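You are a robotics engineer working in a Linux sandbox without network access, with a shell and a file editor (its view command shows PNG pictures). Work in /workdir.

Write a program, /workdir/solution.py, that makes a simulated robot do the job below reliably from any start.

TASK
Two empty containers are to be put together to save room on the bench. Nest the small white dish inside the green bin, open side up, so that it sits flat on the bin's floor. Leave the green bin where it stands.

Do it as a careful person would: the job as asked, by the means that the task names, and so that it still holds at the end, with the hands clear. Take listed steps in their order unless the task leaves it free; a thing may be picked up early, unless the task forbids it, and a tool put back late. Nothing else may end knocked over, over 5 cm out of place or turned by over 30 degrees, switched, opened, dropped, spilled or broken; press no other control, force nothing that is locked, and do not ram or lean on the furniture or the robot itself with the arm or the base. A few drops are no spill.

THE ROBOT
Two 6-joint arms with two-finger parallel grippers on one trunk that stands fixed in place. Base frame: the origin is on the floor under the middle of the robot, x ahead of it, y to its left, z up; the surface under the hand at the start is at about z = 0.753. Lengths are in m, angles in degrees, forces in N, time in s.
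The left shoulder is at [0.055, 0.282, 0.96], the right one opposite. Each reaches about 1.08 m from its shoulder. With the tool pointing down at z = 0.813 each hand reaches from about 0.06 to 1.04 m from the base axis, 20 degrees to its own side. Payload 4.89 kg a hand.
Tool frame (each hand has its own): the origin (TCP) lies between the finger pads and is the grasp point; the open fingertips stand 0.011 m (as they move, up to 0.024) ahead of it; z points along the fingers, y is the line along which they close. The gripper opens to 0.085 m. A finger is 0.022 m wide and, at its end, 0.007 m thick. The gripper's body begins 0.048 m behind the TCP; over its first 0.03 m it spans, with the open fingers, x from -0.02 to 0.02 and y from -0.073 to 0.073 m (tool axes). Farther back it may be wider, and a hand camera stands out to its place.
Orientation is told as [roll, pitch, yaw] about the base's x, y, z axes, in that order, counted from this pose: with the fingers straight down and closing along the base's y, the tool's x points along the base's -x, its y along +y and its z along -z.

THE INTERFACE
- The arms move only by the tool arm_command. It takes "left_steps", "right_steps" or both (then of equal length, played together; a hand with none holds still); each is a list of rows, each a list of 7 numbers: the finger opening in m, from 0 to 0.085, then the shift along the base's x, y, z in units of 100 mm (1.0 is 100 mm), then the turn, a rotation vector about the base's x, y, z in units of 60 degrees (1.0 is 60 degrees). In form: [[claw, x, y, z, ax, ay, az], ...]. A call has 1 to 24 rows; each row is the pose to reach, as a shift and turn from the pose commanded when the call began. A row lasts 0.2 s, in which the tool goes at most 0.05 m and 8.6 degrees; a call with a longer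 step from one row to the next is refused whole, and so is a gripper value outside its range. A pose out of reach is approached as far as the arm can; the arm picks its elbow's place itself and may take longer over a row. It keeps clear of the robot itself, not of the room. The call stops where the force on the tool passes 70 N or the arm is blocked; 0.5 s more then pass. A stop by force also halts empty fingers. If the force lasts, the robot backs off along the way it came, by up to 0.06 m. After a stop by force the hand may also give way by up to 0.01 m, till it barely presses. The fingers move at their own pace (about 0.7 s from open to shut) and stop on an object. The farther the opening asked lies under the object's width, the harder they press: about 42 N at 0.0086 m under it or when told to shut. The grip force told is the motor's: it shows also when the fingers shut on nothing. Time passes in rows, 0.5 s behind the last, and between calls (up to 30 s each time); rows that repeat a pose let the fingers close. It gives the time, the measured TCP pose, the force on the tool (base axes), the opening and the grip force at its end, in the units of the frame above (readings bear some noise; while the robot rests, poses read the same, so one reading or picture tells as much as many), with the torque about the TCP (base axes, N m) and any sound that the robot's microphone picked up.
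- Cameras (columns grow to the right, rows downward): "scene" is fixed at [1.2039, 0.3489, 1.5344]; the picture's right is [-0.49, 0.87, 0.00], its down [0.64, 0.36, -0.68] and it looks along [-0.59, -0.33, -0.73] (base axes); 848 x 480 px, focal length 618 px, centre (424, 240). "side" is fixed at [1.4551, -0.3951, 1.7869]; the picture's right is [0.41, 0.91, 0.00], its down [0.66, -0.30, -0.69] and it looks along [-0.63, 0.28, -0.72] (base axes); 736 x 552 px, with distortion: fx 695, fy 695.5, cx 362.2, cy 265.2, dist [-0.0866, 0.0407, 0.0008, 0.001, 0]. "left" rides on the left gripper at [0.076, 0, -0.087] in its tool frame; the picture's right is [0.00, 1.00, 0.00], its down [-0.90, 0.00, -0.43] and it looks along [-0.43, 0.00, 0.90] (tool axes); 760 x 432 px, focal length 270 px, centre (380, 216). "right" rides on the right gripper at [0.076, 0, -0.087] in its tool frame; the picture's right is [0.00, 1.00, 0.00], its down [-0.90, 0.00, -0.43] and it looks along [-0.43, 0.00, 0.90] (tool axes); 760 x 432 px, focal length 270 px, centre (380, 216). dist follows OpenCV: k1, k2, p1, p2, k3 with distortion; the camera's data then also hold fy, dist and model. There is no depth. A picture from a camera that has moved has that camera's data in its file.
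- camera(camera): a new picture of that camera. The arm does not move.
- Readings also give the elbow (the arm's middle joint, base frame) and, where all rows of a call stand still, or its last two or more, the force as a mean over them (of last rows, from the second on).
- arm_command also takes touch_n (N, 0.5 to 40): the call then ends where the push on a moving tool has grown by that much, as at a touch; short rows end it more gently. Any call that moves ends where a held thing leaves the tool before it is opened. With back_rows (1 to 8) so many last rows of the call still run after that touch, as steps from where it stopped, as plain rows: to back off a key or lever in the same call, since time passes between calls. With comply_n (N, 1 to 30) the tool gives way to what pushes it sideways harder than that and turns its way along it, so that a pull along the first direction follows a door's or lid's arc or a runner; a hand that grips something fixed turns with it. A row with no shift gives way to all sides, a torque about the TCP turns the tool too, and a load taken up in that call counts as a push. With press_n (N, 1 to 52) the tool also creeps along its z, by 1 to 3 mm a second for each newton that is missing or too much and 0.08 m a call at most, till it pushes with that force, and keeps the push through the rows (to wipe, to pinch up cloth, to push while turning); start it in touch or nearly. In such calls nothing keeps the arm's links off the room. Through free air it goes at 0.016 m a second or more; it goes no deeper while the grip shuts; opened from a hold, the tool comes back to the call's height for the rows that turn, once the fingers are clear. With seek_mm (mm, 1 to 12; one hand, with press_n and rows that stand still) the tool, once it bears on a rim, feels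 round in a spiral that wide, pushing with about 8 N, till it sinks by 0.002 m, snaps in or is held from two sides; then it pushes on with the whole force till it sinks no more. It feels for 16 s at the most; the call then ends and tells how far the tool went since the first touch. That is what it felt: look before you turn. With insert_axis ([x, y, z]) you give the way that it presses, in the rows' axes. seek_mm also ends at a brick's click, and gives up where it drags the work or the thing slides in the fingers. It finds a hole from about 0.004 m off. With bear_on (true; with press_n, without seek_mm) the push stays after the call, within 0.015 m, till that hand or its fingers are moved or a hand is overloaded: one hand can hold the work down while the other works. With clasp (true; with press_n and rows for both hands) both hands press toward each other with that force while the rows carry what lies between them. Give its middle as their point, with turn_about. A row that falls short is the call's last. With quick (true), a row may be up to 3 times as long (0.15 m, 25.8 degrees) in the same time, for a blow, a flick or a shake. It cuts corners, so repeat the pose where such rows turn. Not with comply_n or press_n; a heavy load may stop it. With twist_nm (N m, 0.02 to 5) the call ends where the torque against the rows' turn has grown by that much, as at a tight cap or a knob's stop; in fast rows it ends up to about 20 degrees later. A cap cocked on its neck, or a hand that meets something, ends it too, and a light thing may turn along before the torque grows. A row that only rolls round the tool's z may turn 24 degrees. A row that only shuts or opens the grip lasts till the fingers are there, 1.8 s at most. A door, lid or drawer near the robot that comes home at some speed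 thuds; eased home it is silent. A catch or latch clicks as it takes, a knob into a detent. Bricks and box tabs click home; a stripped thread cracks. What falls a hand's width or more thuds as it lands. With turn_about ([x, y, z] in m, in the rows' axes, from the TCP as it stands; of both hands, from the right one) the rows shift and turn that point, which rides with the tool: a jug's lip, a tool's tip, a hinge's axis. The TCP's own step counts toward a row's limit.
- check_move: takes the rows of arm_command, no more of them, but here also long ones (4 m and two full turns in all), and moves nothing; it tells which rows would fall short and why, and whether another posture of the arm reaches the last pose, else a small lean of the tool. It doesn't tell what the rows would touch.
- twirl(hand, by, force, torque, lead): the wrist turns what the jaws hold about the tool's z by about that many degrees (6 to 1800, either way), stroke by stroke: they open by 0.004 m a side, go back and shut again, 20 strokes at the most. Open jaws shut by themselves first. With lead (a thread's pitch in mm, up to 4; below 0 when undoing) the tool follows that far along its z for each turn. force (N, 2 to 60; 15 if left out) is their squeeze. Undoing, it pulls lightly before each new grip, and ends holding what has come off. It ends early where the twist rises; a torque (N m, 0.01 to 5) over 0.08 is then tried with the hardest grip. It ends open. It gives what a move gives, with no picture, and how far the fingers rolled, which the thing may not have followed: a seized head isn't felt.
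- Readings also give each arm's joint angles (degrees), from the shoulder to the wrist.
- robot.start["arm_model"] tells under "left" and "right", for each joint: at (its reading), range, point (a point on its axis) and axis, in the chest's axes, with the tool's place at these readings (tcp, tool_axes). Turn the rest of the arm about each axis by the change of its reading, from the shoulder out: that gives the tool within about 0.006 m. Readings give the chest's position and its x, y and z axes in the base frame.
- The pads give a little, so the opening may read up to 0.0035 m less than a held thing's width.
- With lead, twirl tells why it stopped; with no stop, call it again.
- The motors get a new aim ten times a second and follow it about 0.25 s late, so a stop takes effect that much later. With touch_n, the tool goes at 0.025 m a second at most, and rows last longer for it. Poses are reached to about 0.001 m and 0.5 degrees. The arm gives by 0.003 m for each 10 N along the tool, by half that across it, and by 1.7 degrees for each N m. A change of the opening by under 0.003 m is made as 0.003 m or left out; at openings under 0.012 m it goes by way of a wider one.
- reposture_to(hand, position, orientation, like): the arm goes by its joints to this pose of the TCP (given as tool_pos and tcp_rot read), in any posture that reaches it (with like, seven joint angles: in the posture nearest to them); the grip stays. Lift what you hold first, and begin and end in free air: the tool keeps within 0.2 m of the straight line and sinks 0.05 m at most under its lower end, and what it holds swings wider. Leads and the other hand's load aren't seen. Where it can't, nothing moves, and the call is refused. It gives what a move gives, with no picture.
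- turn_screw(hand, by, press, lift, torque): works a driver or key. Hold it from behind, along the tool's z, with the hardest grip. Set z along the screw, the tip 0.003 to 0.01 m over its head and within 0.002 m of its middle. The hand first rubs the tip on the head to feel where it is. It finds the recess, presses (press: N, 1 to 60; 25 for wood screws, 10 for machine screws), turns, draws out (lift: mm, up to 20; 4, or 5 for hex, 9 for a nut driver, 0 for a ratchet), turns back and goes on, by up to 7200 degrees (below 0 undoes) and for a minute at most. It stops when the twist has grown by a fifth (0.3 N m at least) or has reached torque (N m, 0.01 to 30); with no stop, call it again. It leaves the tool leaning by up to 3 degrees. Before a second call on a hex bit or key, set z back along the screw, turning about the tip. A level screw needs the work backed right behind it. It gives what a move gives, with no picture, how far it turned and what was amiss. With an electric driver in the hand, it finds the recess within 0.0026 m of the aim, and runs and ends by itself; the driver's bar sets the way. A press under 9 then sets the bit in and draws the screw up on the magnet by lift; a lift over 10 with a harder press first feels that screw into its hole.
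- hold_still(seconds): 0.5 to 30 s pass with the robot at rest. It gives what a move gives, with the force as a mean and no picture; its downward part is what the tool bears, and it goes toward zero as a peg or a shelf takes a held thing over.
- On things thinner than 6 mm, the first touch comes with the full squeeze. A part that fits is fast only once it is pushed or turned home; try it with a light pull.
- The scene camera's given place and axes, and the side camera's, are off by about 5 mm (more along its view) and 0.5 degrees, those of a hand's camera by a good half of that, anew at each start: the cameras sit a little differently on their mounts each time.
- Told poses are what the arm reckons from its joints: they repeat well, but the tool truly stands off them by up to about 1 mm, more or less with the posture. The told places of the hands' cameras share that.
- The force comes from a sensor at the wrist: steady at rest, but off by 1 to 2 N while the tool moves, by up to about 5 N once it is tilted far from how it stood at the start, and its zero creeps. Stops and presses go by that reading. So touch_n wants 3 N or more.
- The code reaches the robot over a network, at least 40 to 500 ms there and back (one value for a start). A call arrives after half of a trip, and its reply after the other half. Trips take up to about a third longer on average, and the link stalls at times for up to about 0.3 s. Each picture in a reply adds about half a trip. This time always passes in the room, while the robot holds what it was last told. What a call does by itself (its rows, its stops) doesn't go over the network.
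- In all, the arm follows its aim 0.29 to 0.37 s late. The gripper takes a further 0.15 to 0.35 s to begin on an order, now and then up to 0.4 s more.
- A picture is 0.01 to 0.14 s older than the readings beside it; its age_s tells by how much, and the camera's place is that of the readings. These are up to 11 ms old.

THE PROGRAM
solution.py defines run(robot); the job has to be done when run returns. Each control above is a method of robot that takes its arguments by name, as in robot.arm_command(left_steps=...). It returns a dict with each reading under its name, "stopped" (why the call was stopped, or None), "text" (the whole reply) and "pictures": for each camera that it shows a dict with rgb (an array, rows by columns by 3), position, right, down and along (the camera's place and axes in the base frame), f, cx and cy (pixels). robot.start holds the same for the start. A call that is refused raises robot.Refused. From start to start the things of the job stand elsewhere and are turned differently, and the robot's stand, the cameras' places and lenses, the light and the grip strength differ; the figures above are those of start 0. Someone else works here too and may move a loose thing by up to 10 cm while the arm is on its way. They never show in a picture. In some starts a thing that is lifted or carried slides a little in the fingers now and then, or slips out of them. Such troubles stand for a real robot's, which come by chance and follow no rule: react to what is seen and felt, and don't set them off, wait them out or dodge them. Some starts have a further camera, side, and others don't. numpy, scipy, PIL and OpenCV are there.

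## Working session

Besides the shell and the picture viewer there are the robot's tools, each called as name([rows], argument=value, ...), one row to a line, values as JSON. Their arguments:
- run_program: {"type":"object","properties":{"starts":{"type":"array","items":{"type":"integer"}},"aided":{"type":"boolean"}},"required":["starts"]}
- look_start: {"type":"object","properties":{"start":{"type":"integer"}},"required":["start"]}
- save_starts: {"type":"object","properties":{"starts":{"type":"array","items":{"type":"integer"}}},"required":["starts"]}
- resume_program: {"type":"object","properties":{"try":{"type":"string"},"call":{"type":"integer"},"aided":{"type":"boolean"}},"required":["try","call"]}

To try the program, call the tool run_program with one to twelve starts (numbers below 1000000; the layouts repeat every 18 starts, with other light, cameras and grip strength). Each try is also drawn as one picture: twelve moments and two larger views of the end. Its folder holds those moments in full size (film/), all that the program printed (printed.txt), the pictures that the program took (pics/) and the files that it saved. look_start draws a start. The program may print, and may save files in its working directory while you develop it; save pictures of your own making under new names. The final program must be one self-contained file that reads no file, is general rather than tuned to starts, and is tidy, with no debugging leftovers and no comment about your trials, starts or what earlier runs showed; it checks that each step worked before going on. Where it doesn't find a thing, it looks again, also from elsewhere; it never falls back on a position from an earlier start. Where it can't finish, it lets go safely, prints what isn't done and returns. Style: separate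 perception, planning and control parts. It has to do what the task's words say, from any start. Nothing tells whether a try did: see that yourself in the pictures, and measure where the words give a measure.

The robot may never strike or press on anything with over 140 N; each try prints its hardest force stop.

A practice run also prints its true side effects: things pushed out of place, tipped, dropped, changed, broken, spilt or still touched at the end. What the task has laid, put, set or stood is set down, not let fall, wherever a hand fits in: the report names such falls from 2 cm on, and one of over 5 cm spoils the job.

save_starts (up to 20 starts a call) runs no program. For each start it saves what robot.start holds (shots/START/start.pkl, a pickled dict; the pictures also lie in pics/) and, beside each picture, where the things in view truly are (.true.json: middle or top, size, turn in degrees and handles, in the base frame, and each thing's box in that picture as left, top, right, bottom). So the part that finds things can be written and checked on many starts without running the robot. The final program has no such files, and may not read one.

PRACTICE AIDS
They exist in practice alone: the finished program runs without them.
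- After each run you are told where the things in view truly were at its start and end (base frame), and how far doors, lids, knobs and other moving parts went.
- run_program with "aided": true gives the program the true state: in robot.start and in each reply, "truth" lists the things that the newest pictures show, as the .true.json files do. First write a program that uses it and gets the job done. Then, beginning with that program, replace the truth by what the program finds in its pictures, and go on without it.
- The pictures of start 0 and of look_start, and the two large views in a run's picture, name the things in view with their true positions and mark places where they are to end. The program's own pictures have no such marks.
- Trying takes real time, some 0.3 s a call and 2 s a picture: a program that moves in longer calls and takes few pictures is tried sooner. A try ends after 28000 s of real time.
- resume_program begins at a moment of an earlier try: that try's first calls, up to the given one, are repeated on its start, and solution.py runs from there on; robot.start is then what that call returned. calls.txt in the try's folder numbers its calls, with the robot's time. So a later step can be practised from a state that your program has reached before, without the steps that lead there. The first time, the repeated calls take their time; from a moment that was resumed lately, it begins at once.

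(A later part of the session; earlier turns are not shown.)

```bash
cd /workdir; ls runs | tail -8; ls runs/026_*/ ; head -60 runs/026_*/dbg.txt | cut -c1-220; cat src/a_head.py
```

```text
021_start63
021_start64
021_start70
022_start3
023_start9
024_start7
025_start9
026_start9
calls.txt
dbg.txt
film
film.png
log.pkl
pics
printed.txt
solution.py
glance -> None dish mid None None bin [0.9393 -0.0845 0.7530 yaw 167 tilt 0] red None  (3.1s)
make_plan -> Carry(right end w 0.003 lean 17 cost 0.58 to bin)  (2.0s)
camera_shift -> [-0.0017  0.0024 -0.0021]  (2.5s)
find_fallen_dish -> [0.9584 -0.0300 0.7891 yaw 78 tilt 63]  (2.2s)
survey -> None dish mid [ 0.9604 -0.0222  0.7932] [0.9584 -0.0300 0.7891 yaw 78 tilt 63] bin [0.9285 -0.0919 0.7530 yaw 167 tilt 0] red [0.6490 0.0548 0.7530 yaw 1 tilt 0] TRUE [0.96, -0.023, 0.795] yaw 77.0 tilt 63 (12.
make_plan -> Stroke(right press shift [0.0212 0.0825 0.    ] pitch 34 cost 0.71)  (1.0s)
dish_still_there -> True [0.9584 -0.0300 0.7891 yaw 78 tilt 63] (0.1s)
find_fallen_dish -> [0.9621 -0.0209 0.7840 yaw -103 tilt 52]  (1.8s)
survey -> None dish mid [ 0.9638 -0.014   0.7896] [0.9621 -0.0209 0.7840 yaw -103 tilt 52] bin [0.9282 -0.0919 0.7530 yaw 167 tilt 0] red [0.6486 0.0545 0.7530 yaw -179 tilt 0] TRUE [0.963, -0.016, 0.792] yaw 77.0 tilt 5
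make_plan -> Stroke(right push shift [-0.0581  0.0149  0.    ] pitch 34 cost 1.99)  (0.7s)
dish_still_there -> True [0.9621 -0.0209 0.7840 yaw -103 tilt 52] (0.1s)
   stop right 162.0 [ 1.0091 -0.0104  0.8025] aim [ 1.009  -0.0106  0.798 ] gap 0.0 [0.2, 0.8, 0.5] stopped in row 20 (right hand): the force on the tool changed by as much as was asked; the commanded pose now 
find_fallen_dish -> [0.9621 -0.0215 0.7843 yaw -104 tilt 52]  (2.2s)
survey -> None dish mid [ 0.9639 -0.0146  0.7898] [0.9621 -0.0215 0.7843 yaw -104 tilt 52] bin [0.9282 -0.0923 0.7530 yaw 167 tilt 0] red [0.6487 0.0543 0.7530 yaw 1 tilt 0] TRUE [0.963, -0.016, 0.792] yaw 76.0 tilt 52 (
make_plan -> Stroke(right push shift [-0.0581  0.0148  0.    ] pitch 34 cost 2.05)  (0.9s)
dish_still_there -> True [0.9621 -0.0215 0.7843 yaw -104 tilt 52] (0.1s)
   stop right 197.7 [ 1.0093 -0.0111  0.8031] aim [ 1.0092 -0.0112  0.7981] gap 0.0 [0.9, 1.3, 0.5] stopped in row 20 (right hand): the force on the tool changed by as much as was asked; the commanded pose now 
find_fallen_dish -> [0.9615 -0.0216 0.7847 yaw -103 tilt 53]  (2.1s)
survey -> None dish mid [ 0.9633 -0.0147  0.7902] [0.9615 -0.0216 0.7847 yaw -103 tilt 53] bin [0.9282 -0.0923 0.7530 yaw 167 tilt 0] red [0.6487 0.0547 0.7530 yaw 1 tilt 0] TRUE [0.963, -0.016, 0.792] yaw 76.0 tilt 52 (
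make_plan -> Stroke(right push shift [-0.058   0.0153  0.    ] pitch 34 cost 1.95)  (0.7s)
dish_still_there -> True [0.9615 -0.0216 0.7847 yaw -103 tilt 53] (0.1s)
   stop right 233.1 [ 1.0081 -0.011   0.8033] aim [ 1.0084 -0.0117  0.7985] gap 0.0 [0.6, 1.2, 1.0] stopped in row 20 (right hand): the force on the tool changed by as much as was asked; the commanded pose now 
find_fallen_dish -> [0.9619 -0.0222 0.7842 yaw -103 tilt 53]  (1.6s)
survey -> None dish mid [ 0.9637 -0.0153  0.7896] [0.9619 -0.0222 0.7842 yaw -103 tilt 53] bin [0.9281 -0.0926 0.7530 yaw 167 tilt 0] red [0.6484 0.0548 0.7530 yaw 1 tilt 0] TRUE [0.963, -0.017, 0.792] yaw 76.0 tilt 53 (
make_plan -> Stroke(right push shift [-0.0581  0.0151  0.    ] pitch 34 cost 2.10)  (0.6s)
dish_still_there -> True [0.9619 -0.0222 0.7842 yaw -103 tilt 53] (0.1s)
   stop right 267.2 [ 1.009  -0.0128  0.8038] aim [ 1.0088 -0.0122  0.7979] gap 0.0 [0.5, 0.6, 0.6] stopped in row 20 (right hand): the force on the tool changed by as much as was asked; the commanded pose now 
find_fallen_dish -> [0.9615 -0.0228 0.7846 yaw -104 tilt 53]  (2.2s)
survey -> None dish mid [ 0.9633 -0.0159  0.79  ] [0.9615 -0.0228 0.7846 yaw -104 tilt 53] bin [0.9280 -0.0928 0.7530 yaw 167 tilt 0] red [0.6487 0.0546 0.7530 yaw 1 tilt 0] TRUE [0.963, -0.018, 0.792] yaw 76.0 tilt 53 (
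make_plan -> Stroke(right push shift [-0.0581  0.0151  0.    ] pitch 34 cost 2.21)  (0.9s)
dish_still_there -> True [0.9615 -0.0228 0.7846 yaw -104 tilt 53] (0.1s)
   stop right 302.4 [ 1.0081 -0.0132  0.8049] aim [ 1.0085 -0.013   0.7981] gap 0.0 [1.3, 1.2, 0.8] stopped in row 20 (right hand): the force on the tool changed by as much as was asked; the commanded pose now 
find_fallen_dish -> [0.9615 -0.0233 0.7842 yaw -103 tilt 53]  (2.3s)
survey -> None dish mid [ 0.9633 -0.0163  0.7896] [0.9615 -0.0233 0.7842 yaw -103 tilt 53] bin [0.9280 -0.0932 0.7530 yaw 167 tilt 0] red [0.6488 0.0546 0.7530 yaw 1 tilt 0] TRUE [0.963, -0.018, 0.792] yaw 76.0 tilt 53 (
make_plan -> Stroke(right push shift [-0.0581  0.0149  0.    ] pitch 34 cost 2.29)  (0.9s)
dish_still_there -> True [0.9615 -0.0233 0.7842 yaw -103 tilt 53] (0.1s)
   stop right 337.2 [ 1.0088 -0.0129  0.8036] aim [ 1.0085 -0.0133  0.7978] gap 0.0 [1.1, 1.0, 0.5] stopped in row 20 (right hand): the force on the tool changed by as much as was asked; the commanded pose now 
find_fallen_dish -> [0.9613 -0.0239 0.7847 yaw -103 tilt 53]  (2.3s)
survey -> None dish mid [ 0.9631 -0.0169  0.79  ] [0.9613 -0.0239 0.7847 yaw -103 tilt 53] bin [0.9279 -0.0935 0.7530 yaw 167 tilt 0] red [0.6487 0.0549 0.7530 yaw 1 tilt 0] TRUE [0.962, -0.018, 0.792] yaw 76.0 tilt 53 (
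make_plan -> Stroke(right push shift [-0.058   0.0152  0.    ] pitch 34 cost 2.15)  (0.8s)
dish_still_there -> True [0.9613 -0.0239 0.7847 yaw -103 tilt 53] (0.1s)
   stop right 373.4 [ 1.008  -0.0134  0.8034] aim [ 1.0084 -0.0135  0.7979] gap 0.0 [0.9, 1.4, 0.3] stopped in row 20 (right hand): the force on the tool changed by as much as was asked; the commanded pose now 
find_fallen_dish -> [0.9610 -0.0247 0.7849 yaw -104 tilt 54]  (2.0s)
survey -> None dish mid [ 0.9629 -0.0177  0.7902] [0.9610 -0.0247 0.7849 yaw -104 tilt 54] bin [0.9276 -0.0941 0.7530 yaw 166 tilt 0] red [0.6486 0.0546 0.7530 yaw 1 tilt 0] TRUE [0.962, -0.019, 0.792] yaw 76.0 tilt 53 (
make_plan -> Stroke(right push shift [-0.058   0.0154  0.    ] pitch 34 cost 2.19)  (0.8s)
dish_still_there -> True [0.9610 -0.0247 0.7849 yaw -104 tilt 54] (0.1s)
   stop right 408.8 [ 1.0082 -0.0153  0.8048] aim [ 1.0082 -0.0145  0.798 ] gap 0.0 [0.6, 1.2, -0.2] stopped in row 20 (right hand): the force on the tool changed by as much as was asked; the commanded pose now 
find_fallen_dish -> [0.9604 -0.0253 0.7851 yaw 77 tilt 54]  (2.0s)
survey -> None dish mid [ 0.9623 -0.0183  0.7904] [0.9604 -0.0253 0.7851 yaw 77 tilt 54] bin [0.9273 -0.0947 0.7530 yaw 166 tilt 0] red [0.6485 0.0545 0.7530 yaw 1 tilt 0] TRUE [0.962, -0.02, 0.792] yaw 76.0 tilt 53 (8.7
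make_plan -> Stroke(right push shift [-0.0579  0.0156  0.    ] pitch 34 cost 2.24)  (0.8s)
dish_still_there -> True [0.9604 -0.0253 0.7851 yaw 77 tilt 54] (0.1s)
   stop right 442.2 [ 1.0077 -0.0148  0.8032] aim [ 1.0074 -0.0157  0.798 ] gap 0.0 [0.4, 1.8, -0.4] stopped in row 20 (right hand): the force on the tool changed by as much as was asked; the commanded pose now 
find_fallen_dish -> [0.9607 -0.0260 0.7847 yaw 76 tilt 54]  (2.2s)
survey -> None dish mid [ 0.9626 -0.019   0.7901] [0.9607 -0.0260 0.7847 yaw 76 tilt 54] bin [0.9273 -0.0950 0.7530 yaw 166 tilt 0] red [0.6487 0.0547 0.7530 yaw 1 tilt 0] TRUE [0.962, -0.021, 0.793] yaw 76.0 tilt 54 (10
make_plan -> Stroke(right push shift [-0.0579  0.0156  0.    ] pitch 34 cost 2.36)  (0.8s)
dish_still_there -> True [0.9607 -0.0260 0.7847 yaw 76 tilt 54] (0.1s)
   stop right 477.7 [ 1.0083 -0.0172  0.8048] aim [ 1.0077 -0.0165  0.7976] gap 0.0 [0.7, 1.4, 0.3] stopped in row 20 (right hand): the force on the tool changed by as much as was asked; the commanded pose now 
find_fallen_dish -> [0.9607 -0.0268 0.7854 yaw -104 tilt 54]  (2.5s)
survey -> None dish mid [ 0.9626 -0.0198  0.7907] [0.9607 -0.0268 0.7854 yaw -104 tilt 54] bin [0.9271 -0.0956 0.7530 yaw 166 tilt 0] red [0.6487 0.0548 0.7530 yaw 1 tilt 0] TRUE [0.962, -0.021, 0.793] yaw 76.0 tilt 54 (
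make_plan -> Stroke(right push shift [-0.0578  0.016   0.    ] pitch 34 cost 2.29)  (0.8s)
"""Nest the small white dish, open side up, flat on the floor of the green bin.

The dish is pinched by one wall, which needs little room beside it and inside the bin.
The tool may lean about its closing line to reach far out while the dish stays level.
Lengths are in metres, angles in radians and poses are 4 x 4 matrices in the base frame.
"""
from dataclasses import dataclass, replace
from functools import lru_cache
from itertools import product

import cv2
import numpy as np
from scipy import ndimage
from scipy.spatial.transform import Rotation, Slerp

BENCH_Z = 0.753
UP = np.array([0.0, 0.0, 1.0])
TOOL_DOWN = np.diag([-1.0, 1.0, -1.0])


# ------------------------------------------------------------------------------ geometry

def make_pose(position, rotation=np.eye(3)):
    pose = np.eye(4)
    pose[:3, :3], pose[:3, 3] = rotation, position
    return pose


def turn(vector):
    return Rotation.from_rotvec(vector).as_matrix()


def flat_pose(x, y, yaw, z=BENCH_Z):
    return make_pose([x, y, z], turn(UP * yaw))


def shifted(pose, shift):
    return make_pose(pose[:3, 3] + shift, pose[:3, :3])


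def transform(pose, points):
    return points @ pose[:3, :3].T + pose[:3, 3]


def yaw_of(pose):
    return np.arctan2(pose[1, 0], pose[0, 0])


def levelled(pose, z=BENCH_Z):
    return flat_pose(pose[0, 3], pose[1, 3], yaw_of(pose), z)


def tilt_of(pose):
    return np.arccos(np.clip(pose[2, 2], -1, 1))


def pitch_of(tool):
    """How far a tool is from pointing straight down."""
    return np.pi - tilt_of(tool)


def angle_between(a, b):
    return Rotation.from_matrix(a[:3, :3].T @ b[:3, :3]).magnitude()


@dataclass(frozen=True)
class Tub:
    """An open box with round corners. Its frame lies in the middle of its underside, x lengthwise."""
    length: float
    width: float
    height: float
    corner: float
    wall: float

    def distance(self, points):
        """Sideways distance of points (tub frame) from the outer wall, below zero inside."""
        q = np.abs(points[..., :2]) - [self.length / 2 - self.corner, self.width / 2 - self.corner]
        return np.linalg.norm(np.maximum(q, 0), axis=-1) + np.minimum(q.max(axis=-1), 0) - self.corner

    def room(self, points):
        """Distance of points (tub frame) from the walls."""
        sideways = np.abs(self.distance(points) + self.wall / 2) - self.wall / 2
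        return np.hypot(np.maximum(sideways, 0), np.maximum(points[..., 2] - self.height, 0))

    def outline(self, z, inset=0.0, spacing=0.003):
        """Points round the wall at height z, and their outward normals."""
        a, b = self.length / 2 - self.corner, self.width / 2 - self.corner
        core = np.array([[a, -b, z], [a, b, z], [-a, b, z], [-a, -b, z]])
        points, angles = [], []
        for k in range(4):
            begin, end = core[k], core[(k + 1) % 4]
            straight = max(1, round(np.linalg.norm(end - begin) / spacing))
            bend = max(2, round(self.corner * np.pi / 2 / spacing))
            points += [*np.linspace(begin, end, straight, endpoint=False), *[end] * bend]
            angles += [k] * straight + [k + i / bend for i in range(bend)]
        angles = np.array(angles) * np.pi / 2
        normals = np.stack([np.cos(angles), np.sin(angles), 0 * angles], axis=1)
        return np.array(points) + normals * (self.corner - inset), normals

    def rim(self, spacing=0.003):
        return self.outline(self.height, self.wall / 2, spacing)

    def shell(self):
        return np.vstack([self.outline(z, spacing=0.006)[0] for z in (0.0, self.height)])


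DISH = Tub(length=0.085, width=0.060, height=0.018, corner=0.008, wall=0.003)
BIN = Tub(length=0.180, width=0.110, height=0.060, corner=0.010, wall=0.0025)
FLOOR_THICKNESS = 0.004
DISH_SHELL = DISH.shell()
DISH_SHELL_FINE = np.vstack([DISH.outline(z, spacing=0.002)[0] for z in (0.0, DISH.height)])
DISH_MIDDLE = UP * DISH.height / 2
TURNED_OVER = make_pose(UP * DISH.height, np.diag([1.0, -1.0, -1.0]))
LEVEL_TILT = np.radians(6)


def middle_of(dish):
    return transform(dish, DISH_MIDDLE)


def lowest(pose, points):
    return transform(pose, points)[:, 2].min()


def distance_between(a, b, tub):
    """How far apart two level poses of a tub are at its ends; half a turn makes no difference."""
    change = np.linalg.inv(a) @ b
    return np.linalg.norm(change[:2, 3]) + abs(change[1, 0]) * tub.length / 2


def inside(bin_pose, point):
    return BIN.distance(transform(np.linalg.inv(bin_pose), point)) < 0


@dataclass
class Scene:
    """What is known of the bench: poses of the dish and the bins, and where other things stand."""
    dish: np.ndarray = None
    bin: np.ndarray = None
    red_bin: np.ndarray = None
    clutter: object = None
    failed: tuple = ()      # tool poses at which taking the dish came to nothing
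    detours: int = 0        # how often the dish was laid down on the way

    @property
    def bins(self):
        return [pose for pose in (self.bin, self.red_bin) if pose is not None]

    def room(self, points):
        """The least distance of the points from the bins' walls."""
        return min(BIN.room(transform(np.linalg.inv(pose), points)).min() for pose in self.bins)

    def was_bare(self, points):
        """Which points lie over bench that was bare when the dish was last found."""
        return np.full(len(np.atleast_2d(points)), True) if self.clutter is None else self.clutter.beside(points) > 0.01

    def ground(self, point):
        return BENCH_Z + FLOOR_THICKNESS * any(inside(pose, point) for pose in self.bins)

    def nested(self):
        """Whether the dish lies open side up and flat on the green bin's floor."""
        points = transform(np.linalg.inv(self.bin) @ self.dish, DISH_SHELL)
        return (tilt_of(self.dish) < LEVEL_TILT and BIN.distance(points).max() < 0.002
                and points[:, 2].min() < FLOOR_THICKNESS + 0.008)


PAD_HALF_WIDTH = 0.011


def tip_ahead(opening):
    """How far the fingertips stand ahead of the TCP; they swing forward as they shut."""
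    return np.sqrt(0.0575 ** 2 - (opening / 2 - 0.0057) ** 2) - 0.033


def finger_parts(opening):
    """The pads and links of both fingers in the tool frame, each part as two rectangles that span it."""
    half, tip = opening / 2, tip_ahead(opening)
    elbow_y, elbow_z = (np.interp(opening, [0, 0.014, 0.072], v) for v in ([0.063, 0.065, 0.071], [-0.061, -0.066, -0.085]))
    sections = [(PAD_HALF_WIDTH, half, half + 0.007, tip), (PAD_HALF_WIDTH, half, half + 0.013, tip - 0.006),
                (PAD_HALF_WIDTH, half, half + 0.013, tip - 0.036), (0.017, half, half + 0.031, tip - 0.043),
                (0.020, min(half, 0.015), elbow_y, elbow_z), (0.020, 0.0, 0.055, -0.090)]
    rings = [np.array([[x, inner, z], [x, outer, z], [-x, outer, z], [-x, inner, z]]) for x, inner, outer, z in sections]
    return [np.array([a, b]) * [1, side, 1] for a, b in zip(rings, rings[1:]) for side in (1, -1)]


def edges(corners_a, corners_b, spacing=0.004):
    pairs = zip(np.array(corners_a), np.array(corners_b))
    return np.vstack([np.linspace(a, b, int(np.linalg.norm(b - a) / spacing) + 2) for a, b in pairs])


@lru_cache
def finger_points(opening):
    """Points along the outer edges of the fingers and their links, in the tool frame."""
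    lines = [edges([a[1], a[2], (a[1] + a[2]) / 2, a[0], a[3]], [b[1], b[2], (b[1] + b[2]) / 2, b[0], b[3]])
             for a, b in finger_parts(opening)]
    return np.vstack(lines)


@lru_cache
def hand_points(opening):
    """The fingers with the gripper's body, the box on its one side and the camera on the other."""
    angles = np.linspace(0, 2 * np.pi, 16, endpoint=False)
    body = [[0.039 * np.cos(a), 0.039 * np.sin(a), z] for a in angles for z in (-0.10, -0.125, -0.15, -0.18)]
    box = product(np.linspace(-0.057, -0.025, 5), np.linspace(-0.017, 0.017, 5), (-0.082, -0.10, -0.12))
    camera = [[x, y, z] for x, z in edges([[0.066, -0.092], [0.088, -0.081]], [[0.088, -0.081], [0.101, -0.104]], 0.008)
              for y in (-0.013, 0, 0.013)]
    return np.vstack([finger_points(opening), body, list(box), camera])
```

```bash
cd /workdir; cat src/z_debug.py; cat tplan2.py | head -50; cat sim.py | head -80
```

```text
# ---- development only
import pickle,time as _t,traceback
_f=open('dbg.txt','w');LOG=[];KNOWN={}
def dbg(*a): print(*a,file=_f,flush=True)
def fmt(x):
    if isinstance(x,np.ndarray) and x.shape==(4,4): return f'[{x[0,3]:.4f} {x[1,3]:.4f} {x[2,3]:.4f} yaw {np.degrees(yaw_of(x)):.0f} tilt {np.degrees(tilt_of(x)):.0f}]'
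    if isinstance(x,Carry): return f"Carry({x.arm.side} {'end' if abs(x.grasp.tool[0,1])>.5 else 'side'} w {x.grasp.width} lean {np.degrees(x.grasp.lean):.0f} cost {x.cost:.2f} {'to bin' if x.spots is None else 'to SPOT' if len(x.spots.tilts)>1 else 'to SPOT over'})"
    if isinstance(x,Stroke): return f"Stroke({x.arm.side} {'press' if x.pressing else 'push'} shift {fmt(x.shift)} pitch {180-np.degrees(tilt_of(x.tool)):.0f} cost {x.cost:.2f})" 
    if isinstance(x,Grasp): return f'Grasp(lean {np.degrees(x.lean):.1f} depth {x.depth*1000:.1f} at {np.round(x.tool[:3,3]*1000,1)})'
    if isinstance(x,np.ndarray): return str(np.round(x,4))
    return str(x)
def tstr():
    d=KNOWN.get('screw dish');return f"TRUE {d['centre']} yaw {d['yaw']} tilt {d['tilt']}" if d else ''
def trace(owner,name,extra=None):
    fn=getattr(owner,name) if owner else globals()[name]
    def w(*a,**k):
        t=_t.process_time();r=fn(*a,**k);dbg(name,'->',fmt(r),extra(*a) if extra else '',f'({_t.process_time()-t:.1f}s)');return r
    setattr(owner,name,w) if owner else globals().__setitem__(name,w)
for n in('camera_shift','find_fallen_dish','make_plan'): trace(None,n)
def _sc(j,*a):
    LOG.append(dict(kind='scene',scene=(j.scene.dish,j.scene.bin,j.scene.red_bin),truth={k:dict(v) for k,v in KNOWN.items()}))
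    return f"dish mid {fmt(middle_of(j.scene.dish)) if j.scene.dish is not None else None} {fmt(j.scene.dish)} bin {fmt(j.scene.bin)} red {fmt(j.scene.red_bin)} {tstr()}"
for n in('survey','glance'): trace(Job,n,_sc)
for n in('pick','deliver','lower','hold_now','bin_now'): trace(Job,n)
trace(Job,'dish_still_there',lambda j,*a:fmt(j.scene.dish))
_play=Hand._play
def _p(s,poses,**o):
    r=_play(s,poses,**o)
    if not r: dbg('   stop',s.side,s.reading['t'],fmt(s.pose[:3,3]),'aim',fmt(poses[-1][:3,3]),'gap',s.reading[s.side+'_finger_gap'],s.reading[s.side+'_force'],(s.reading['stopped'] or 'SHORT '+s.reading['text'][-200:])[:110])
    return r
Hand._play=_p
_look=Hand.look
def _l(s):
    cam=s.robot.camera;got={}
    class R:
        Refused=s.robot.Refused
        def camera(_,**k): got['r']=cam(**k);return got['r']
    rb,s.robot=s.robot,R()
    try: v=_look(s)
    finally: s.robot=rb
    for t in got['r'].get('truth',[]):
        if 'bin' in t['name'] or 'dish' in t['name']: KNOWN.setdefault(t['name'],{}).update(t)
    p=dict(got['r']['pictures'][s.side])
    LOG.append(dict(kind='view',cam=s.side,pic=p,tool=s.pose,opening=s.reading[s.side+'_finger_gap'],shift=s.camera_shift,tag=traceback.extract_stack()[-2].name,truth={k:dict(v) for k,v in KNOWN.items()}))
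    return v
Hand.look=_l
_run=run
def run(robot):
    try: _run(robot)
    finally: pickle.dump(LOG,open('log.pkl','wb'))
from tplan import *
for i in range(18):
    s=pickle.load(open(f'shots/{i}/start.pkl','rb'));arms=[(ArmModel(s,k),0) for k in ('right','left')]
    sc=scene_of(i);t=time.time();p=make_plan(arms,sc);print(i,p and (p.arm.side,round(np.degrees(p.grasp.lean)),round(float(p.cost),2),round(p.grasp.depth,4)),f'{time.time()-t:.1f}s',end=' | ')
from t10 import *
SC=pickle.load(open('scenes.pkl','rb'));kind=sys.argv[1];rng=np.random.default_rng(int(sys.argv[3]) if len(sys.argv)>3 else 0)
def beside(S,R,gap,x):
    D=make_pose([x,0,0],R);P=transform(D,DISH_SHELL_FINE);D[2,3]-=P[:,2].min();P=transform(D,DISH_SHELL_FINE)
    D[1,3]=.055+gap-P[P[:,2]<.06,1].min()
    B=S.bin if S.bin[1,1]>0 else S.bin@flat_pose(0,0,np.pi,0)
    return B@D
def sample(S,D0):
    x=rng.uniform(-.07,.07);q=rng.integers(2)*np.pi/2
    if kind=='over': return beside(S,turn(UP*rng.uniform(0,np.pi))@TURNED_OVER[:3,:3],rng.uniform(0.001,.06),x)
    if kind=='lean': return beside(S,turn(UP*rng.normal()*.08)@turn([-np.radians(rng.uniform(35,75)),0,0])@turn(UP*q),0.0005,x)
    if kind=='stand': return beside(S,turn(UP*rng.normal()*.2)@turn([-np.pi/2,0,0])@turn(UP*q),rng.uniform(.002,.03),x)
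    if kind=='stand2': return beside(S,turn(UP*rng.normal()*.2)@turn([np.pi/2,0,0])@turn(UP*q),rng.uniform(.002,.05),x)
    if kind=='leanover': return beside(S,turn(UP*rng.normal()*.08)@turn([np.radians(rng.uniform(105,145)),0,0])@turn(UP*q),0.0005,x)
    if kind=='moved':
        a=rng.uniform(0,2*np.pi);r=rng.uniform(.03,.1);return shifted(D0,[r*np.cos(a),r*np.sin(a),0])@flat_pose(0,0,rng.normal()*.2,0)
    if kind=='inover': return S.bin@flat_pose(rng.uniform(-.04,.04),rng.uniform(-.02,.02),rng.normal()*.3,.004)@TURNED_OVER
res=[]
for it in range(int(sys.argv[2])):
    n=sorted(SC)[it%len(SC)];run,sc,cl=SC[n];S=Scene(*sc,cl);arms=arms_of(run)
    for _ in range(100):
        S.dish=sample(S,sc[0]);P=transform(S.dish,DISH_SHELL)
        if S.room(P)>0.0002 and (cl.room(P)>0.001 or kind=='moved' and P[:,0].max()<S.bin[0,3]+.16 and cl.room(P*[1,1,0]+UP*(BENCH_Z+.013))>0) and (kind=='inover' or not any(inside(b,middle_of(S.dish)) for b in S.bins)): break
    D0=S.dish;steps=[];ok=False
    for k in range(8):
        p=make_plan(arms,S);steps.append(desc(p,S))
        if p is None: break
        if isinstance(p,Stroke):
            if p.pressing:
                f=p.shift/np.linalg.norm(p.shift);P=transform(S.dish,DISH_SHELL);foot=P[np.argmin(P[:,2]-.01*P@f)];R=turn(np.cross(UP,f)*tilt_of(S.dish))
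                S.dish=make_pose(foot,R)@make_pose(-foot)@S.dish;S.dish=flat_pose(*middle_of(S.dish)[:2],yaw_of(S.dish))
            else:
                P=transform(p.tool,hand_points(0));P=P[P[:,2]<P[:,2].min()+.012];F=transform(S.dish,DISH_SHELL_FINE)
                c=F[np.argmin(np.linalg.norm(F[:,:2]-P[:,:2].mean(0),axis=1))];S.dish=slide_of(S.dish,c,p.shift*.9)[-1]
        elif p.spots is None: ok=True;break
        else:
            g=p.destination(p.grasp,S,S.dish@p.grasp.tool)[0];d=g@np.linalg.inv(p.grasp.tool)
            tl=tilt_of(d)
            if tl<2 and tl>1e-3:
                P=transform(d,DISH_SHELL);foot=P[np.argmin(P[:,2])];ax=np.cross(d[:3,2],UP);d=make_pose(foot,turn(ax/np.linalg.norm(ax)*tl))@make_pose(-foot)@d
            S.dish=d
    res.append((ok,len(steps)))
    if not ok or '-v' in sys.argv: print(n,np.round(middle_of(D0),3),'yaw',round(np.degrees(yaw_of(D0))),'tilt',round(np.degrees(tilt_of(D0))),'end' if abs(D0[2,0])>.3 else '',' | '.join(steps[:4]),flush=True)
print(kind,'ok',sum(r[0] for r in res),'of',len(res),'steps',np.bincount([r[1] for r in res if r[0]]))
```

```bash
cd /workdir; cat src/b_perc.py
```

```text
# ---------------------------------------------------------------------------- perception

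def ramp(values, low, high):
    return np.clip((values - low) / (high - low), 0, 1)


class View:
    """One picture with its camera, its colour maps and the part of it that the fingers leave free."""

    def __init__(self, picture, finger_parts=()):
        self.position = np.array(picture["position"], float)
        self.axes = np.array([picture[name] for name in ("right", "down", "along")], float)
        self.focal = np.array([picture["f"], picture.get("fy", picture["f"])], float)
        self.centre = np.array([picture["cx"], picture["cy"]], float) - 0.5
        self.distortion = picture.get("dist")
        rgb = cv2.GaussianBlur(np.asarray(picture["rgb"], np.float32), (0, 0), 0.6) + 4
        red, green, blue = np.moveaxis(rgb, 2, 0)
        least = rgb.min(axis=2)
        bright = max(np.percentile(least, 98), 160)
        self.brightness = {"green": np.log(green), "red": np.log(red), "white": np.log(green)}
        self.colour = {"green": ramp(green / np.maximum(red, blue), 1.10, 1.22),
                       "red": ramp(red / np.maximum(green, blue), 1.5, 2.0),
                       "blue": ramp(blue / red, 1.3, 1.7) * (blue > green),
                       "white": ramp(least / rgb.max(axis=2), 0.62, 0.74) * ramp(least / bright, 0.26, 0.40)}
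        self.colour["white"] *= 1 - self.colour["green"]
        saturation = np.log(rgb.max(axis=2) / least)
        self.pale = ramp(-saturation, -0.50, -0.28) * (1 - ramp(green / np.maximum(red, blue), 1.16, 1.30))
        self.pallor = 0.5 * np.log(least) - np.minimum(saturation, 0.7)
        self.dark = cv2.dilate(ramp(-green, -60, -40) * (1 - self.colour["green"]), np.ones((3, 3), np.uint8))
        self.near = {name: cv2.dilate(match, np.ones((5, 5), np.uint8)) for name, match in self.colour.items()}
        self.free = np.ones(least.shape, np.float32)
        for part in finger_parts:
            self.cover(part)

    def cover(self, points):
        """Leave out the part of the picture that a solid with these corners hides, with a margin."""
        hull = cv2.convexHull(self.pixels(points).round().astype(np.int32))
        cv2.fillConvexPoly(self.free, hull, 0)
        cv2.polylines(self.free, [hull], True, 0, 11)

    def pixels(self, points):
        local = (points - self.position) @ self.axes.T
        plane = local[..., :2] / np.maximum(local[..., 2:], 1e-3)
        if self.distortion is not None:
            k1, k2, p1, p2, k3 = self.distortion
            x, y = np.moveaxis(np.clip(plane, -1.2, 1.2), -1, 0)
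            r2 = x * x + y * y
            radial = 1 + r2 * (k1 + r2 * (k2 + r2 * k3))
            plane = np.stack([x * radial + 2 * p1 * x * y + p2 * (r2 + 2 * x * x),
                              y * radial + p1 * (r2 + 2 * y * y) + 2 * p2 * x * y], axis=-1)
        return plane * self.focal + self.centre

    @staticmethod
    def read(image, pixels):
        return ndimage.map_coordinates(image, [pixels[..., 1], pixels[..., 0]], order=1)


def hidden_by(tub_pose, points, eye):
    """Which points a bin at this pose hides from the eye."""
    into = np.linalg.inv(tub_pose)
    points, eye = transform(into, points), transform(into, eye)
    share = np.clip((BIN.height - points[..., 2:]) / (eye[2] - points[..., 2:]), 0, 1)
    ray = (eye - points) * share
    outside = [BIN.distance(points + t * ray) > -BIN.wall / 2 for t in (0, 0.35, 0.7, 1)]
    return np.any(outside, axis=0) & ~np.all(outside, axis=0)


def visible(view, points, bins=()):
    seen = view.read(view.free, view.pixels(points)) > 0.5
    for pose in bins:
        seen &= ~hidden_by(pose, points, view.position)
    return seen


def level_candidates(view, tub, colour, z, area, count):
    """Likely poses of a level tub with its underside at height z: where its rim shows as a bright line."""
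    cell = 0.002
    middle, radius = area
    steps = np.arange(-radius, radius, cell)
    xs, ys = np.meshgrid(steps, steps)
    pixels = view.pixels(np.stack([middle[0] + xs, middle[1] + ys, 0 * xs + z + tub.height], axis=-1))
    free = view.read(view.free, pixels)
    layers = np.dstack([view.read(view.brightness[colour], pixels), view.read(view.colour[colour], pixels) * free, free])
    size, centre = len(steps), radius / cell
    a, b = (int(round((side - tub.wall) / 2 / cell)) for side in (tub.length, tub.width))
    scores = []
    yaws = np.arange(0, 180, 3)
    for yaw in yaws:
        spin = cv2.getRotationMatrix2D((centre, centre), float(yaw), 1)
        light, match, free = np.moveaxis(cv2.warpAffine(layers, spin, (size, size)), 2, 0)
        gate = cv2.dilate(match, np.ones((3, 3))) * (cv2.erode(free, np.ones((7, 7))) > 0.9)
        sides = []
        for axis, half, span in ((1, a, (1, 2 * b - 7)), (0, b, (2 * a - 7, 1))):
            ridge = light - np.maximum(np.roll(light, 2, axis), np.roll(light, -2, axis))
            line = cv2.blur(cv2.dilate(np.clip(ridge / 0.12, -0.3, 1) * gate, np.ones((3, 1) if axis == 0 else (1, 3))), span)
            sides += [np.roll(line, half, axis), np.roll(line, -half, axis)]
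        score = np.mean(sides, axis=0) * cv2.blur(np.ascontiguousarray(match), (2 * a - 5, 2 * b - 5))
        scores.append(cv2.warpAffine(score, spin, (size, size), flags=cv2.INTER_LINEAR | cv2.WARP_INVERSE_MAP))
    best, which = np.max(scores, axis=0), np.argmax(scores, axis=0)
    poses = []
    for _ in range(count):
        row, col = np.unravel_index(np.argmax(best), best.shape)
        poses.append(flat_pose(middle[0] + steps[col], middle[1] + steps[row], np.radians(yaws[which[row, col]]), z))
        cv2.circle(best, (int(col), int(row)), 6, -1.0, -1)
    return poses


@dataclass
class Fit:
    pose: np.ndarray
    seen: float         # share of the rim that is in view
    found: float        # share of that where a bright line runs along it

    @property
    def quality(self):
        return self.found * min(1, self.seen / 0.8) ** 0.5

    @property
    def good(self):
        return self.found > 0.7 and self.seen > 0.4


@dataclass
class Marks:
    """Where a picture shows points of a tub's edge."""
    view: View
    points: np.ndarray      # in the tub's frame
    spots: np.ndarray       # pixels
    across: np.ndarray      # the direction in the picture along which a spot tells the place
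    scale: np.ndarray       # pixels a metre
    seen: np.ndarray
    strength: np.ndarray
    hit: np.ndarray

    def misses(self, pose):
        """How far the points at this pose lie off their spots, in units of the expected error."""
        offsets = ((self.view.pixels(transform(pose, self.points)) - self.spots) * self.across).sum(axis=1)
        return (offsets / np.maximum(0.0008 * self.scale, 0.8))[self.hit]


def edge_marks(view, pose, points, tangents, search, bins, response, least):
    """Search across an edge for the nearest place where the response is strong."""
    placed = transform(pose, points)
    pixels = view.pixels(placed)
    along = view.pixels(transform(pose, points + 0.001 * tangents)) - pixels
    across = along[:, ::-1] * [1, -1] / np.maximum(np.linalg.norm(along, axis=1, keepdims=True), 1e-9)
    scale = view.focal[0] / ((placed - view.position) @ view.axes[2]).clip(0.02)
    shares = np.linspace(-1, 1, 41)
    spots = pixels[:, None] + (shares * np.maximum(search * scale, 2.0)[:, None])[..., None] * across[:, None]
    flank = (np.maximum(0.0028 * scale, 2.0)[:, None] * across)[:, None]
    strength = response(lambda image, side=0: sum(view.read(image, spots + side * flank + k * along[:, None]) for k in (-1, 0, 1)) / 3)
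    strength *= np.minimum(view.read(view.free, spots - flank), view.read(view.free, spots + flank)) > 0.5
    peak = np.arange(len(points)), np.argmax(strength * (1 - 0.4 * shares ** 2), axis=1)
    seen = visible(view, placed, bins)
    return Marks(view, points, spots[peak], across, scale, seen, strength[peak], seen & (strength[peak] > least))


def rim_marks(view, tub, colour, pose, search, bins):
    """A rim shows as a line that is brighter than both of its sides."""
    def ridge(read):
        light = view.brightness[colour]
        return (read(light) - np.maximum(read(light, -1), read(light, 1))) * read(view.near[colour])

    points, normals = tub.rim()
    return edge_marks(view, pose, points, np.cross(UP, normals), search, bins, ridge, 0.035)


def nudged(pose, change):
    return pose @ make_pose(change[:3], turn(change[3:]))


EVIDENCE = 0.15             # weight of one edge point, since neighbours err alike
# How far a fit may stray from its guess, as shifts and turns along the tub's own axes.
LEVEL = np.array([0.05, 0.05, 0.002, 0.003, 0.003, 0.5])
ANY_HEIGHT = np.array([0.05, 0.05, 0.05, 0.003, 0.003, 0.5])
ANY_TILT = np.array([0.01, 0.01, 0.01, 0.2, 0.2, 0.2])


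def fit_edges(find_marks, guess, play, searches):
    """Move the guess till its edges lie on the marks that find_marks(pose, search) gives."""
    change = np.zeros(6)

    def misses(change):
        pose = nudged(guess, change)
        return np.concatenate([mark.misses(pose) for mark in marks])

    for search in searches:
        marks = find_marks(nudged(guess, change), search)
        if sum(mark.hit.sum() for mark in marks) < 12:
            return Fit(guess, 0.0, 0.0)
        for _ in range(5):
            miss = misses(change)
            slope = np.column_stack([(misses(change + step) - miss) / 1e-5 for step in np.eye(6) * 1e-5])
            weighted = slope.T * EVIDENCE / (1 + (miss * 0.002 / search) ** 2)
            change = change - np.linalg.solve(weighted @ slope + np.diag(play ** -2.0), weighted @ miss + change / play ** 2)
    on_edge = (np.abs(misses(change)) < 1.5).sum()
    return Fit(nudged(guess, change), max(mark.seen.mean() for mark in marks), on_edge / sum(mark.seen.sum() for mark in marks))


def fit_rim(views, tub, colour, guess, play=LEVEL, searches=(0.008, 0.004, 0.002), bins=()):
    return fit_edges(lambda pose, search: [rim_marks(view, tub, colour, pose, search, bins) for view in views],
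                     guess, play, searches)


def find_level(view, tub, colour, z, area, bins=()):
    fits = [fit_rim([view], tub, colour, guess, searches=(0.005, 0.002), bins=bins)
            for guess in level_candidates(view, tub, colour, z, area, 4)]
    return max(fits, key=lambda fit: fit.quality)


def find_level_tub(views, tub, colour, z, area, bins=(), least=0.7):
    """The pose of a level tub that fits all the pictures best, or None."""
    guesses = [find_level(view, tub, colour, z, area, bins) for view in views]
    fits = [fit_rim(views, tub, colour, guess.pose, bins=bins) for guess in guesses if guess.found > 0.4]
    fits = [fit for fit in fits if fit.found > least and fit.seen > 0.35 and abs(fit.pose[2, 3] - z) < 0.012]
    if not fits:
        return None
    return levelled(max(fits, key=lambda fit: fit.quality).pose, z)


def camera_shift(views, tools, area):
    """How far a hand camera stands off its given place (tool axes), from views of the bin at several wrist turns."""
    rows, places = [], []
    for view, tool in zip(views, tools):
        fit = fit_rim([view], BIN, "green", find_level(view, BIN, "green", BENCH_Z, area).pose, ANY_HEIGHT)
        if fit.good:
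            rows.append(np.hstack([np.eye(3)[:, :2], -tool[:3, :3]]))
            places.append(fit.pose[:3, 3] - UP * BENCH_Z)
    if len(rows) < 2:
        return None
    matrix = np.vstack([*rows, 0.15 * np.eye(5)[2:]])
    wanted = np.concatenate([*places, np.zeros(3)])
    solution = np.linalg.lstsq(matrix, wanted, rcond=None)[0]
    agree = np.abs(matrix @ solution - wanted).max() < 0.003
    return solution[2:] if agree and np.linalg.norm(solution[2:]) < 0.018 else None


def silhouettes(view, middles, rotations, count):
    """Points round the outline that the dish shows to the camera and their normals, for many poses at once."""
    sight = middles - view.position
    sight /= np.linalg.norm(sight, axis=1, keepdims=True)
    first = np.cross(sight, view.axes[1])
    first /= np.linalg.norm(first, axis=1, keepdims=True)
    angles = np.linspace(0, 2 * np.pi, count // 2, endpoint=False)[:, None]
    outward = (np.cos(angles) * first[:, None] + np.sin(angles) * np.cross(sight, first)[:, None]) @ rotations
    core = np.sign(outward) * [DISH.length / 2 - DISH.corner, DISH.width / 2 - DISH.corner, DISH.height / 2]
    core[..., :2] += DISH.corner * outward[..., :2] / (np.linalg.norm(outward[..., :2], axis=-1, keepdims=True) + 1e-9)
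    corners = core @ rotations.transpose(0, 2, 1)
    sides = np.roll(corners, -1, axis=1) - corners
    normals = np.cross(sides, sight[:, None])
    lengths = np.linalg.norm(normals, axis=-1) + 1e-9
    ends = np.cumsum(lengths, axis=1)
    marks = ends[:, -1:] * (np.arange(count) + 0.5) / count
    side = (marks[:, :, None] > ends[:, None, :]).sum(axis=2)
    rows = np.arange(len(middles))[:, None]
    share = 1 - (ends[rows, side] - marks) / lengths[rows, side]
    points = middles[:, None] + corners[rows, side] + share[..., None] * sides[rows, side]
    return points, normals[rows, side] / lengths[rows, side, None]


def outline_marks(view, dish, search, bins):
    """The dish's outline shows as a step from pale to coloured or dark."""
    def step(read):
        return (read(view.pallor, -0.4) - read(view.pallor, 0.4)) * read(view.pale, -0.7)

    points = DISH_SHELL_FINE[cv2.convexHull(view.pixels(transform(dish, DISH_SHELL_FINE)).astype(np.float32), returnPoints=False)[:, 0]]
    sides = np.roll(points, -1, axis=0) - points
    ends = np.cumsum(np.linalg.norm(sides, axis=1))
    marks = np.arange(0.0015, ends[-1], 0.003)
    side = np.searchsorted(ends, marks)
    tangents = sides[side] / np.linalg.norm(sides[side], axis=1, keepdims=True)
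    points = points[side] + sides[side] - (ends[side] - marks)[:, None] * tangents
    return edge_marks(view, dish, points, tangents, search, bins, step, 0.08)


def overlap(solids, bins):
    """How deep sets of points reach into the bench or through the bins' walls."""
    depths = np.maximum(BENCH_Z - 0.002 - solids[..., 2].min(axis=-1), 0)
    for pose in bins:
        local = transform(np.linalg.inv(pose), solids)
        depth, side = np.maximum(BIN.height - local[..., 2], 0), BIN.distance(local) + BIN.wall / 2
        depths += np.minimum(np.minimum(depth, side).max(axis=-1), np.minimum(depth, -side).max(axis=-1)).clip(0)
    return depths


def outline_scores(views, bins, middles, rotations, blur):
    """How much of the dish's outline is pale inside and less so outside, for many poses at once."""
    total = np.zeros(len(middles))
    for view in views:
        points, normals = silhouettes(view, middles, rotations, 32)
        inner, outer = points - blur * normals, points + blur * normals
        within = view.pixels(inner)
        pale = view.read(view.pale, within)
        step = np.clip((view.read(view.pallor, within) - view.read(view.pallor, view.pixels(outer))) / 0.3, -0.5, 1)
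        total += (visible(view, inner, bins) * (pale * step - 0.7 * (1 - pale))).mean(axis=1)
    solids = middles[:, None] + (DISH_SHELL[::3] - DISH_MIDDLE) @ rotations.transpose(0, 2, 1)
    return total / len(views) - 20 * overlap(solids, bins)


def pale_places(views, scene, area, count):
    """Separate clouds of points over once bare bench that now look pale in all pictures, those most framed by green first."""
    middle, radius = area
    steps = np.arange(-radius, radius, 0.006)
    points = np.stack(np.meshgrid(middle[0] + steps, middle[1] + steps, BENCH_Z + np.arange(0.009, 0.08, 0.009)), axis=-1)
    points = points.reshape(-1, 3)
    points = points[scene.was_bare(points)]
    votes, against, framed = np.zeros((3, len(points)))
    for view in views:
        pixels, seen = view.pixels(points), visible(view, points, scene.bins)
        reach = int(0.11 * view.focal[0] / (view.position[2] - BENCH_Z))
        pale = view.read(view.pale, pixels) > 0.5
        votes += seen & pale
        against += seen & ~pale
        framed += (seen & pale) * view.read(cv2.blur(1 - view.pale, (reach, reach)) * view.colour["white"], pixels)
    keep = (votes >= 2) & (against == 0)
    points, weights = points[keep], (framed[keep] / votes[keep]) ** 4
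    cells = tuple(((points[:, :2] - middle + radius) / 0.006).round().astype(int).T)
    clouds = []
    for _ in range(count):
        density = np.zeros((len(steps), len(steps)))
        np.add.at(density, cells, weights)
        if density.max() <= 0:
            break
        peak = np.unravel_index(np.argmax(ndimage.gaussian_filter(density, 3)), density.shape)
        distances = np.linalg.norm(points[:, :2] - middle - steps[list(peak)], axis=1)
        clouds += [points[distances < 0.035]] if (distances < 0.035).any() else []
        weights = weights * (distances > 0.06)
    return clouds


def outline_guesses(views, bins, cloud):
    """Poses about a cloud of points that suit the dish's outlines, by a random search that narrows down."""
    random = np.random.default_rng(0)
    middles = cloud[random.choice(len(cloud), 2500)] + random.normal(size=(2500, 3)) * 0.003
    rotations = Rotation.from_quat(random.normal(size=(len(middles), 4))).as_matrix()
    for blur, keep, spread in ((0.007, 100, 0.005), (0.006, 70, 0.005), (0.005, 50, 0.004), (0.005, 30, 0.003), (0.004, 20, 0.002)):
        best = np.argsort(-outline_scores(views, bins, middles, rotations, blur))[:keep]
        parents = np.resize(best, 700)
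        noise = random.normal(size=(len(parents), 6)) * spread * (np.arange(len(parents)) >= keep)[:, None]
        middles, rotations = middles[parents] + noise[:, :3], turn(noise[:, 3:] * 35) @ rotations[parents]
    best = np.argsort(-outline_scores(views, bins, middles, rotations, 0.003))[[0, 10, 30]]
    return [make_pose(middle - rotation @ DISH_MIDDLE, rotation) for middle, rotation in zip(middles[best], rotations[best])]


def facing(views, dish):
    """The views that look into the dish."""
    sights = [view.position - middle_of(dish) for view in views]
    return [view for view, sight in zip(views, sights) if sight @ dish[:3, 2] > 0.25 * np.linalg.norm(sight)]


def openness(views, bins, dish):
    """The evidence that this side of the dish is the open one: above zero if its rim shows, below if it is missing."""
    marks = [rim_marks(view, DISH, "white", dish, 0.002, bins) for view in facing(views, dish)]
    return sum((np.clip(mark.strength[mark.seen], 0, 0.1) - 0.012).sum() for mark in marks)


def fit_outline(views, bins, guess, play=ANY_TILT):
    return fit_edges(lambda pose, search: [outline_marks(view, pose, search, bins) for view in views],
                     guess, play, (0.008, 0.005, 0.003, 0.002))


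def find_fallen_dish(views, scene, area):
    """The dish's pose however it lies, or None: first from its outlines, then which of its sides is open."""
    best = Fit(None, 0.0, 0.0)
    for cloud in pale_places(views, scene, area, 4):
        fits = [fit_outline(views, scene.bins, guess) for guess in outline_guesses(views, scene.bins, cloud)]
        best = max([best, *(fit for fit in fits if scene.was_bare(middle_of(fit.pose)))], key=lambda fit: fit.quality)
        if best.quality > 0.85:
            break
    if best.quality < (0.88 if scene.clutter is None else 0.68):
        return None
    pose = max((best.pose, best.pose @ TURNED_OVER), key=lambda side: openness(views, scene.bins, side))
    middle = middle_of(pose)
    if abs(pose[2, 2]) > 0.9 and middle[2] < scene.ground(middle) + DISH.height:
        flat = flat_pose(*middle[:2], yaw_of(pose), scene.ground(middle)) @ (np.eye(4) if pose[2, 2] > 0 else TURNED_OVER)
        fit = fit_outline(views, scene.bins, flat, LEVEL * [1, 1, 0.1, 0.1, 0.1, 1])
        if fit.quality > best.quality - (0.06 if pose[2, 2] > 0 else 0.2):
            return fit.pose
    return pose


def shows_dish(view, dish, bins):
    """Whether the picture is pale where the dish should be."""
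    points = transform(dish, DISH.outline(DISH.height / 2, 0.004)[0])
    seen = visible(view, points, bins)
    return seen.sum() < 10 or view.read(view.pale, view.pixels(points[seen])).mean() > 0.7


class Clutter:
    """Where the bench is not bare, with a cautious height for each colour of thing."""
    CELL = 0.004
    HEIGHTS = {"white": 0.012, "blue": 0.032, "other": 0.085}

    def __init__(self, views, scene, area):
        middle, radius = area
        self.origin = np.array(middle) - radius
        steps = np.arange(0, 2 * radius, self.CELL)
        xs, ys = np.meshgrid(self.origin[0] + steps, self.origin[1] + steps)
        cells = np.stack([xs, ys, 0 * xs + BENCH_Z], axis=-1)
        shown = {name: np.zeros(xs.shape, bool) for name in ("green", "white", "blue", "any")}
        dark = np.zeros(xs.shape)
        for view in views:
            view.cover(transform(scene.dish, DISH_SHELL))
            pixels, seen = view.pixels(cells), visible(view, cells, scene.bins)
            shown["any"] |= seen
            dark += seen * np.where(view.read(view.dark, pixels) > 0.5, 1, -1)
            for name in ("green", "white", "blue"):
                shown[name] |= seen & (view.read(view.near[name], pixels) > 0.5)
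        taken = shown["any"] & ~shown["green"] | (dark > 0)
        for pose in scene.bins:
            taken &= BIN.distance(transform(np.linalg.inv(pose), cells)) > 0.005
        blue = ndimage.binary_fill_holes(ndimage.binary_closing(shown["blue"], iterations=2))
        masks = {"white": taken, "blue": taken & blue, "other": ndimage.binary_opening(taken & ~blue & ~shown["white"])}
        self.distances = {name: ndimage.distance_transform_edt(~np.pad(mask, 1, constant_values=True))[1:-1, 1:-1] * self.CELL
                          for name, mask in masks.items()}

    def beside(self, points, colour="white"):
        """Sideways distance of the points from things of that colour or, for white, from any thing."""
        return View.read(self.distances[colour], (np.atleast_2d(points)[:, :2] - self.origin) / self.CELL)

    def room(self, points):
        return min(np.hypot(self.beside(points, colour), np.maximum(points[:, 2] - BENCH_Z - height, 0)).min()
                   for colour, height in self.HEIGHTS.items())


def find_lying_dish(views, scene, area):
    """The dish's pose if it lies level and open side up on the bench or in the green bin, else None."""
    pose = find_level_tub(views, DISH, "white", BENCH_Z + FLOOR_THICKNESS / 2, area, scene.bins)
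    if pose is None or openness(views, scene.bins, pose) < 0:
        return None
    ground = scene.ground(middle_of(pose))
    fit = fit_rim(views, DISH, "white", shifted(pose, UP * (ground - pose[2, 3])), ANY_TILT, (0.003, 0.002), scene.bins)
    if not fit.good or fit.seen < 0.6:
        return None
    if tilt_of(fit.pose) < LEVEL_TILT / 2 and abs(fit.pose[2, 3] - ground) < 0.004:
        return levelled(fit.pose, ground)
    return fit.pose
```

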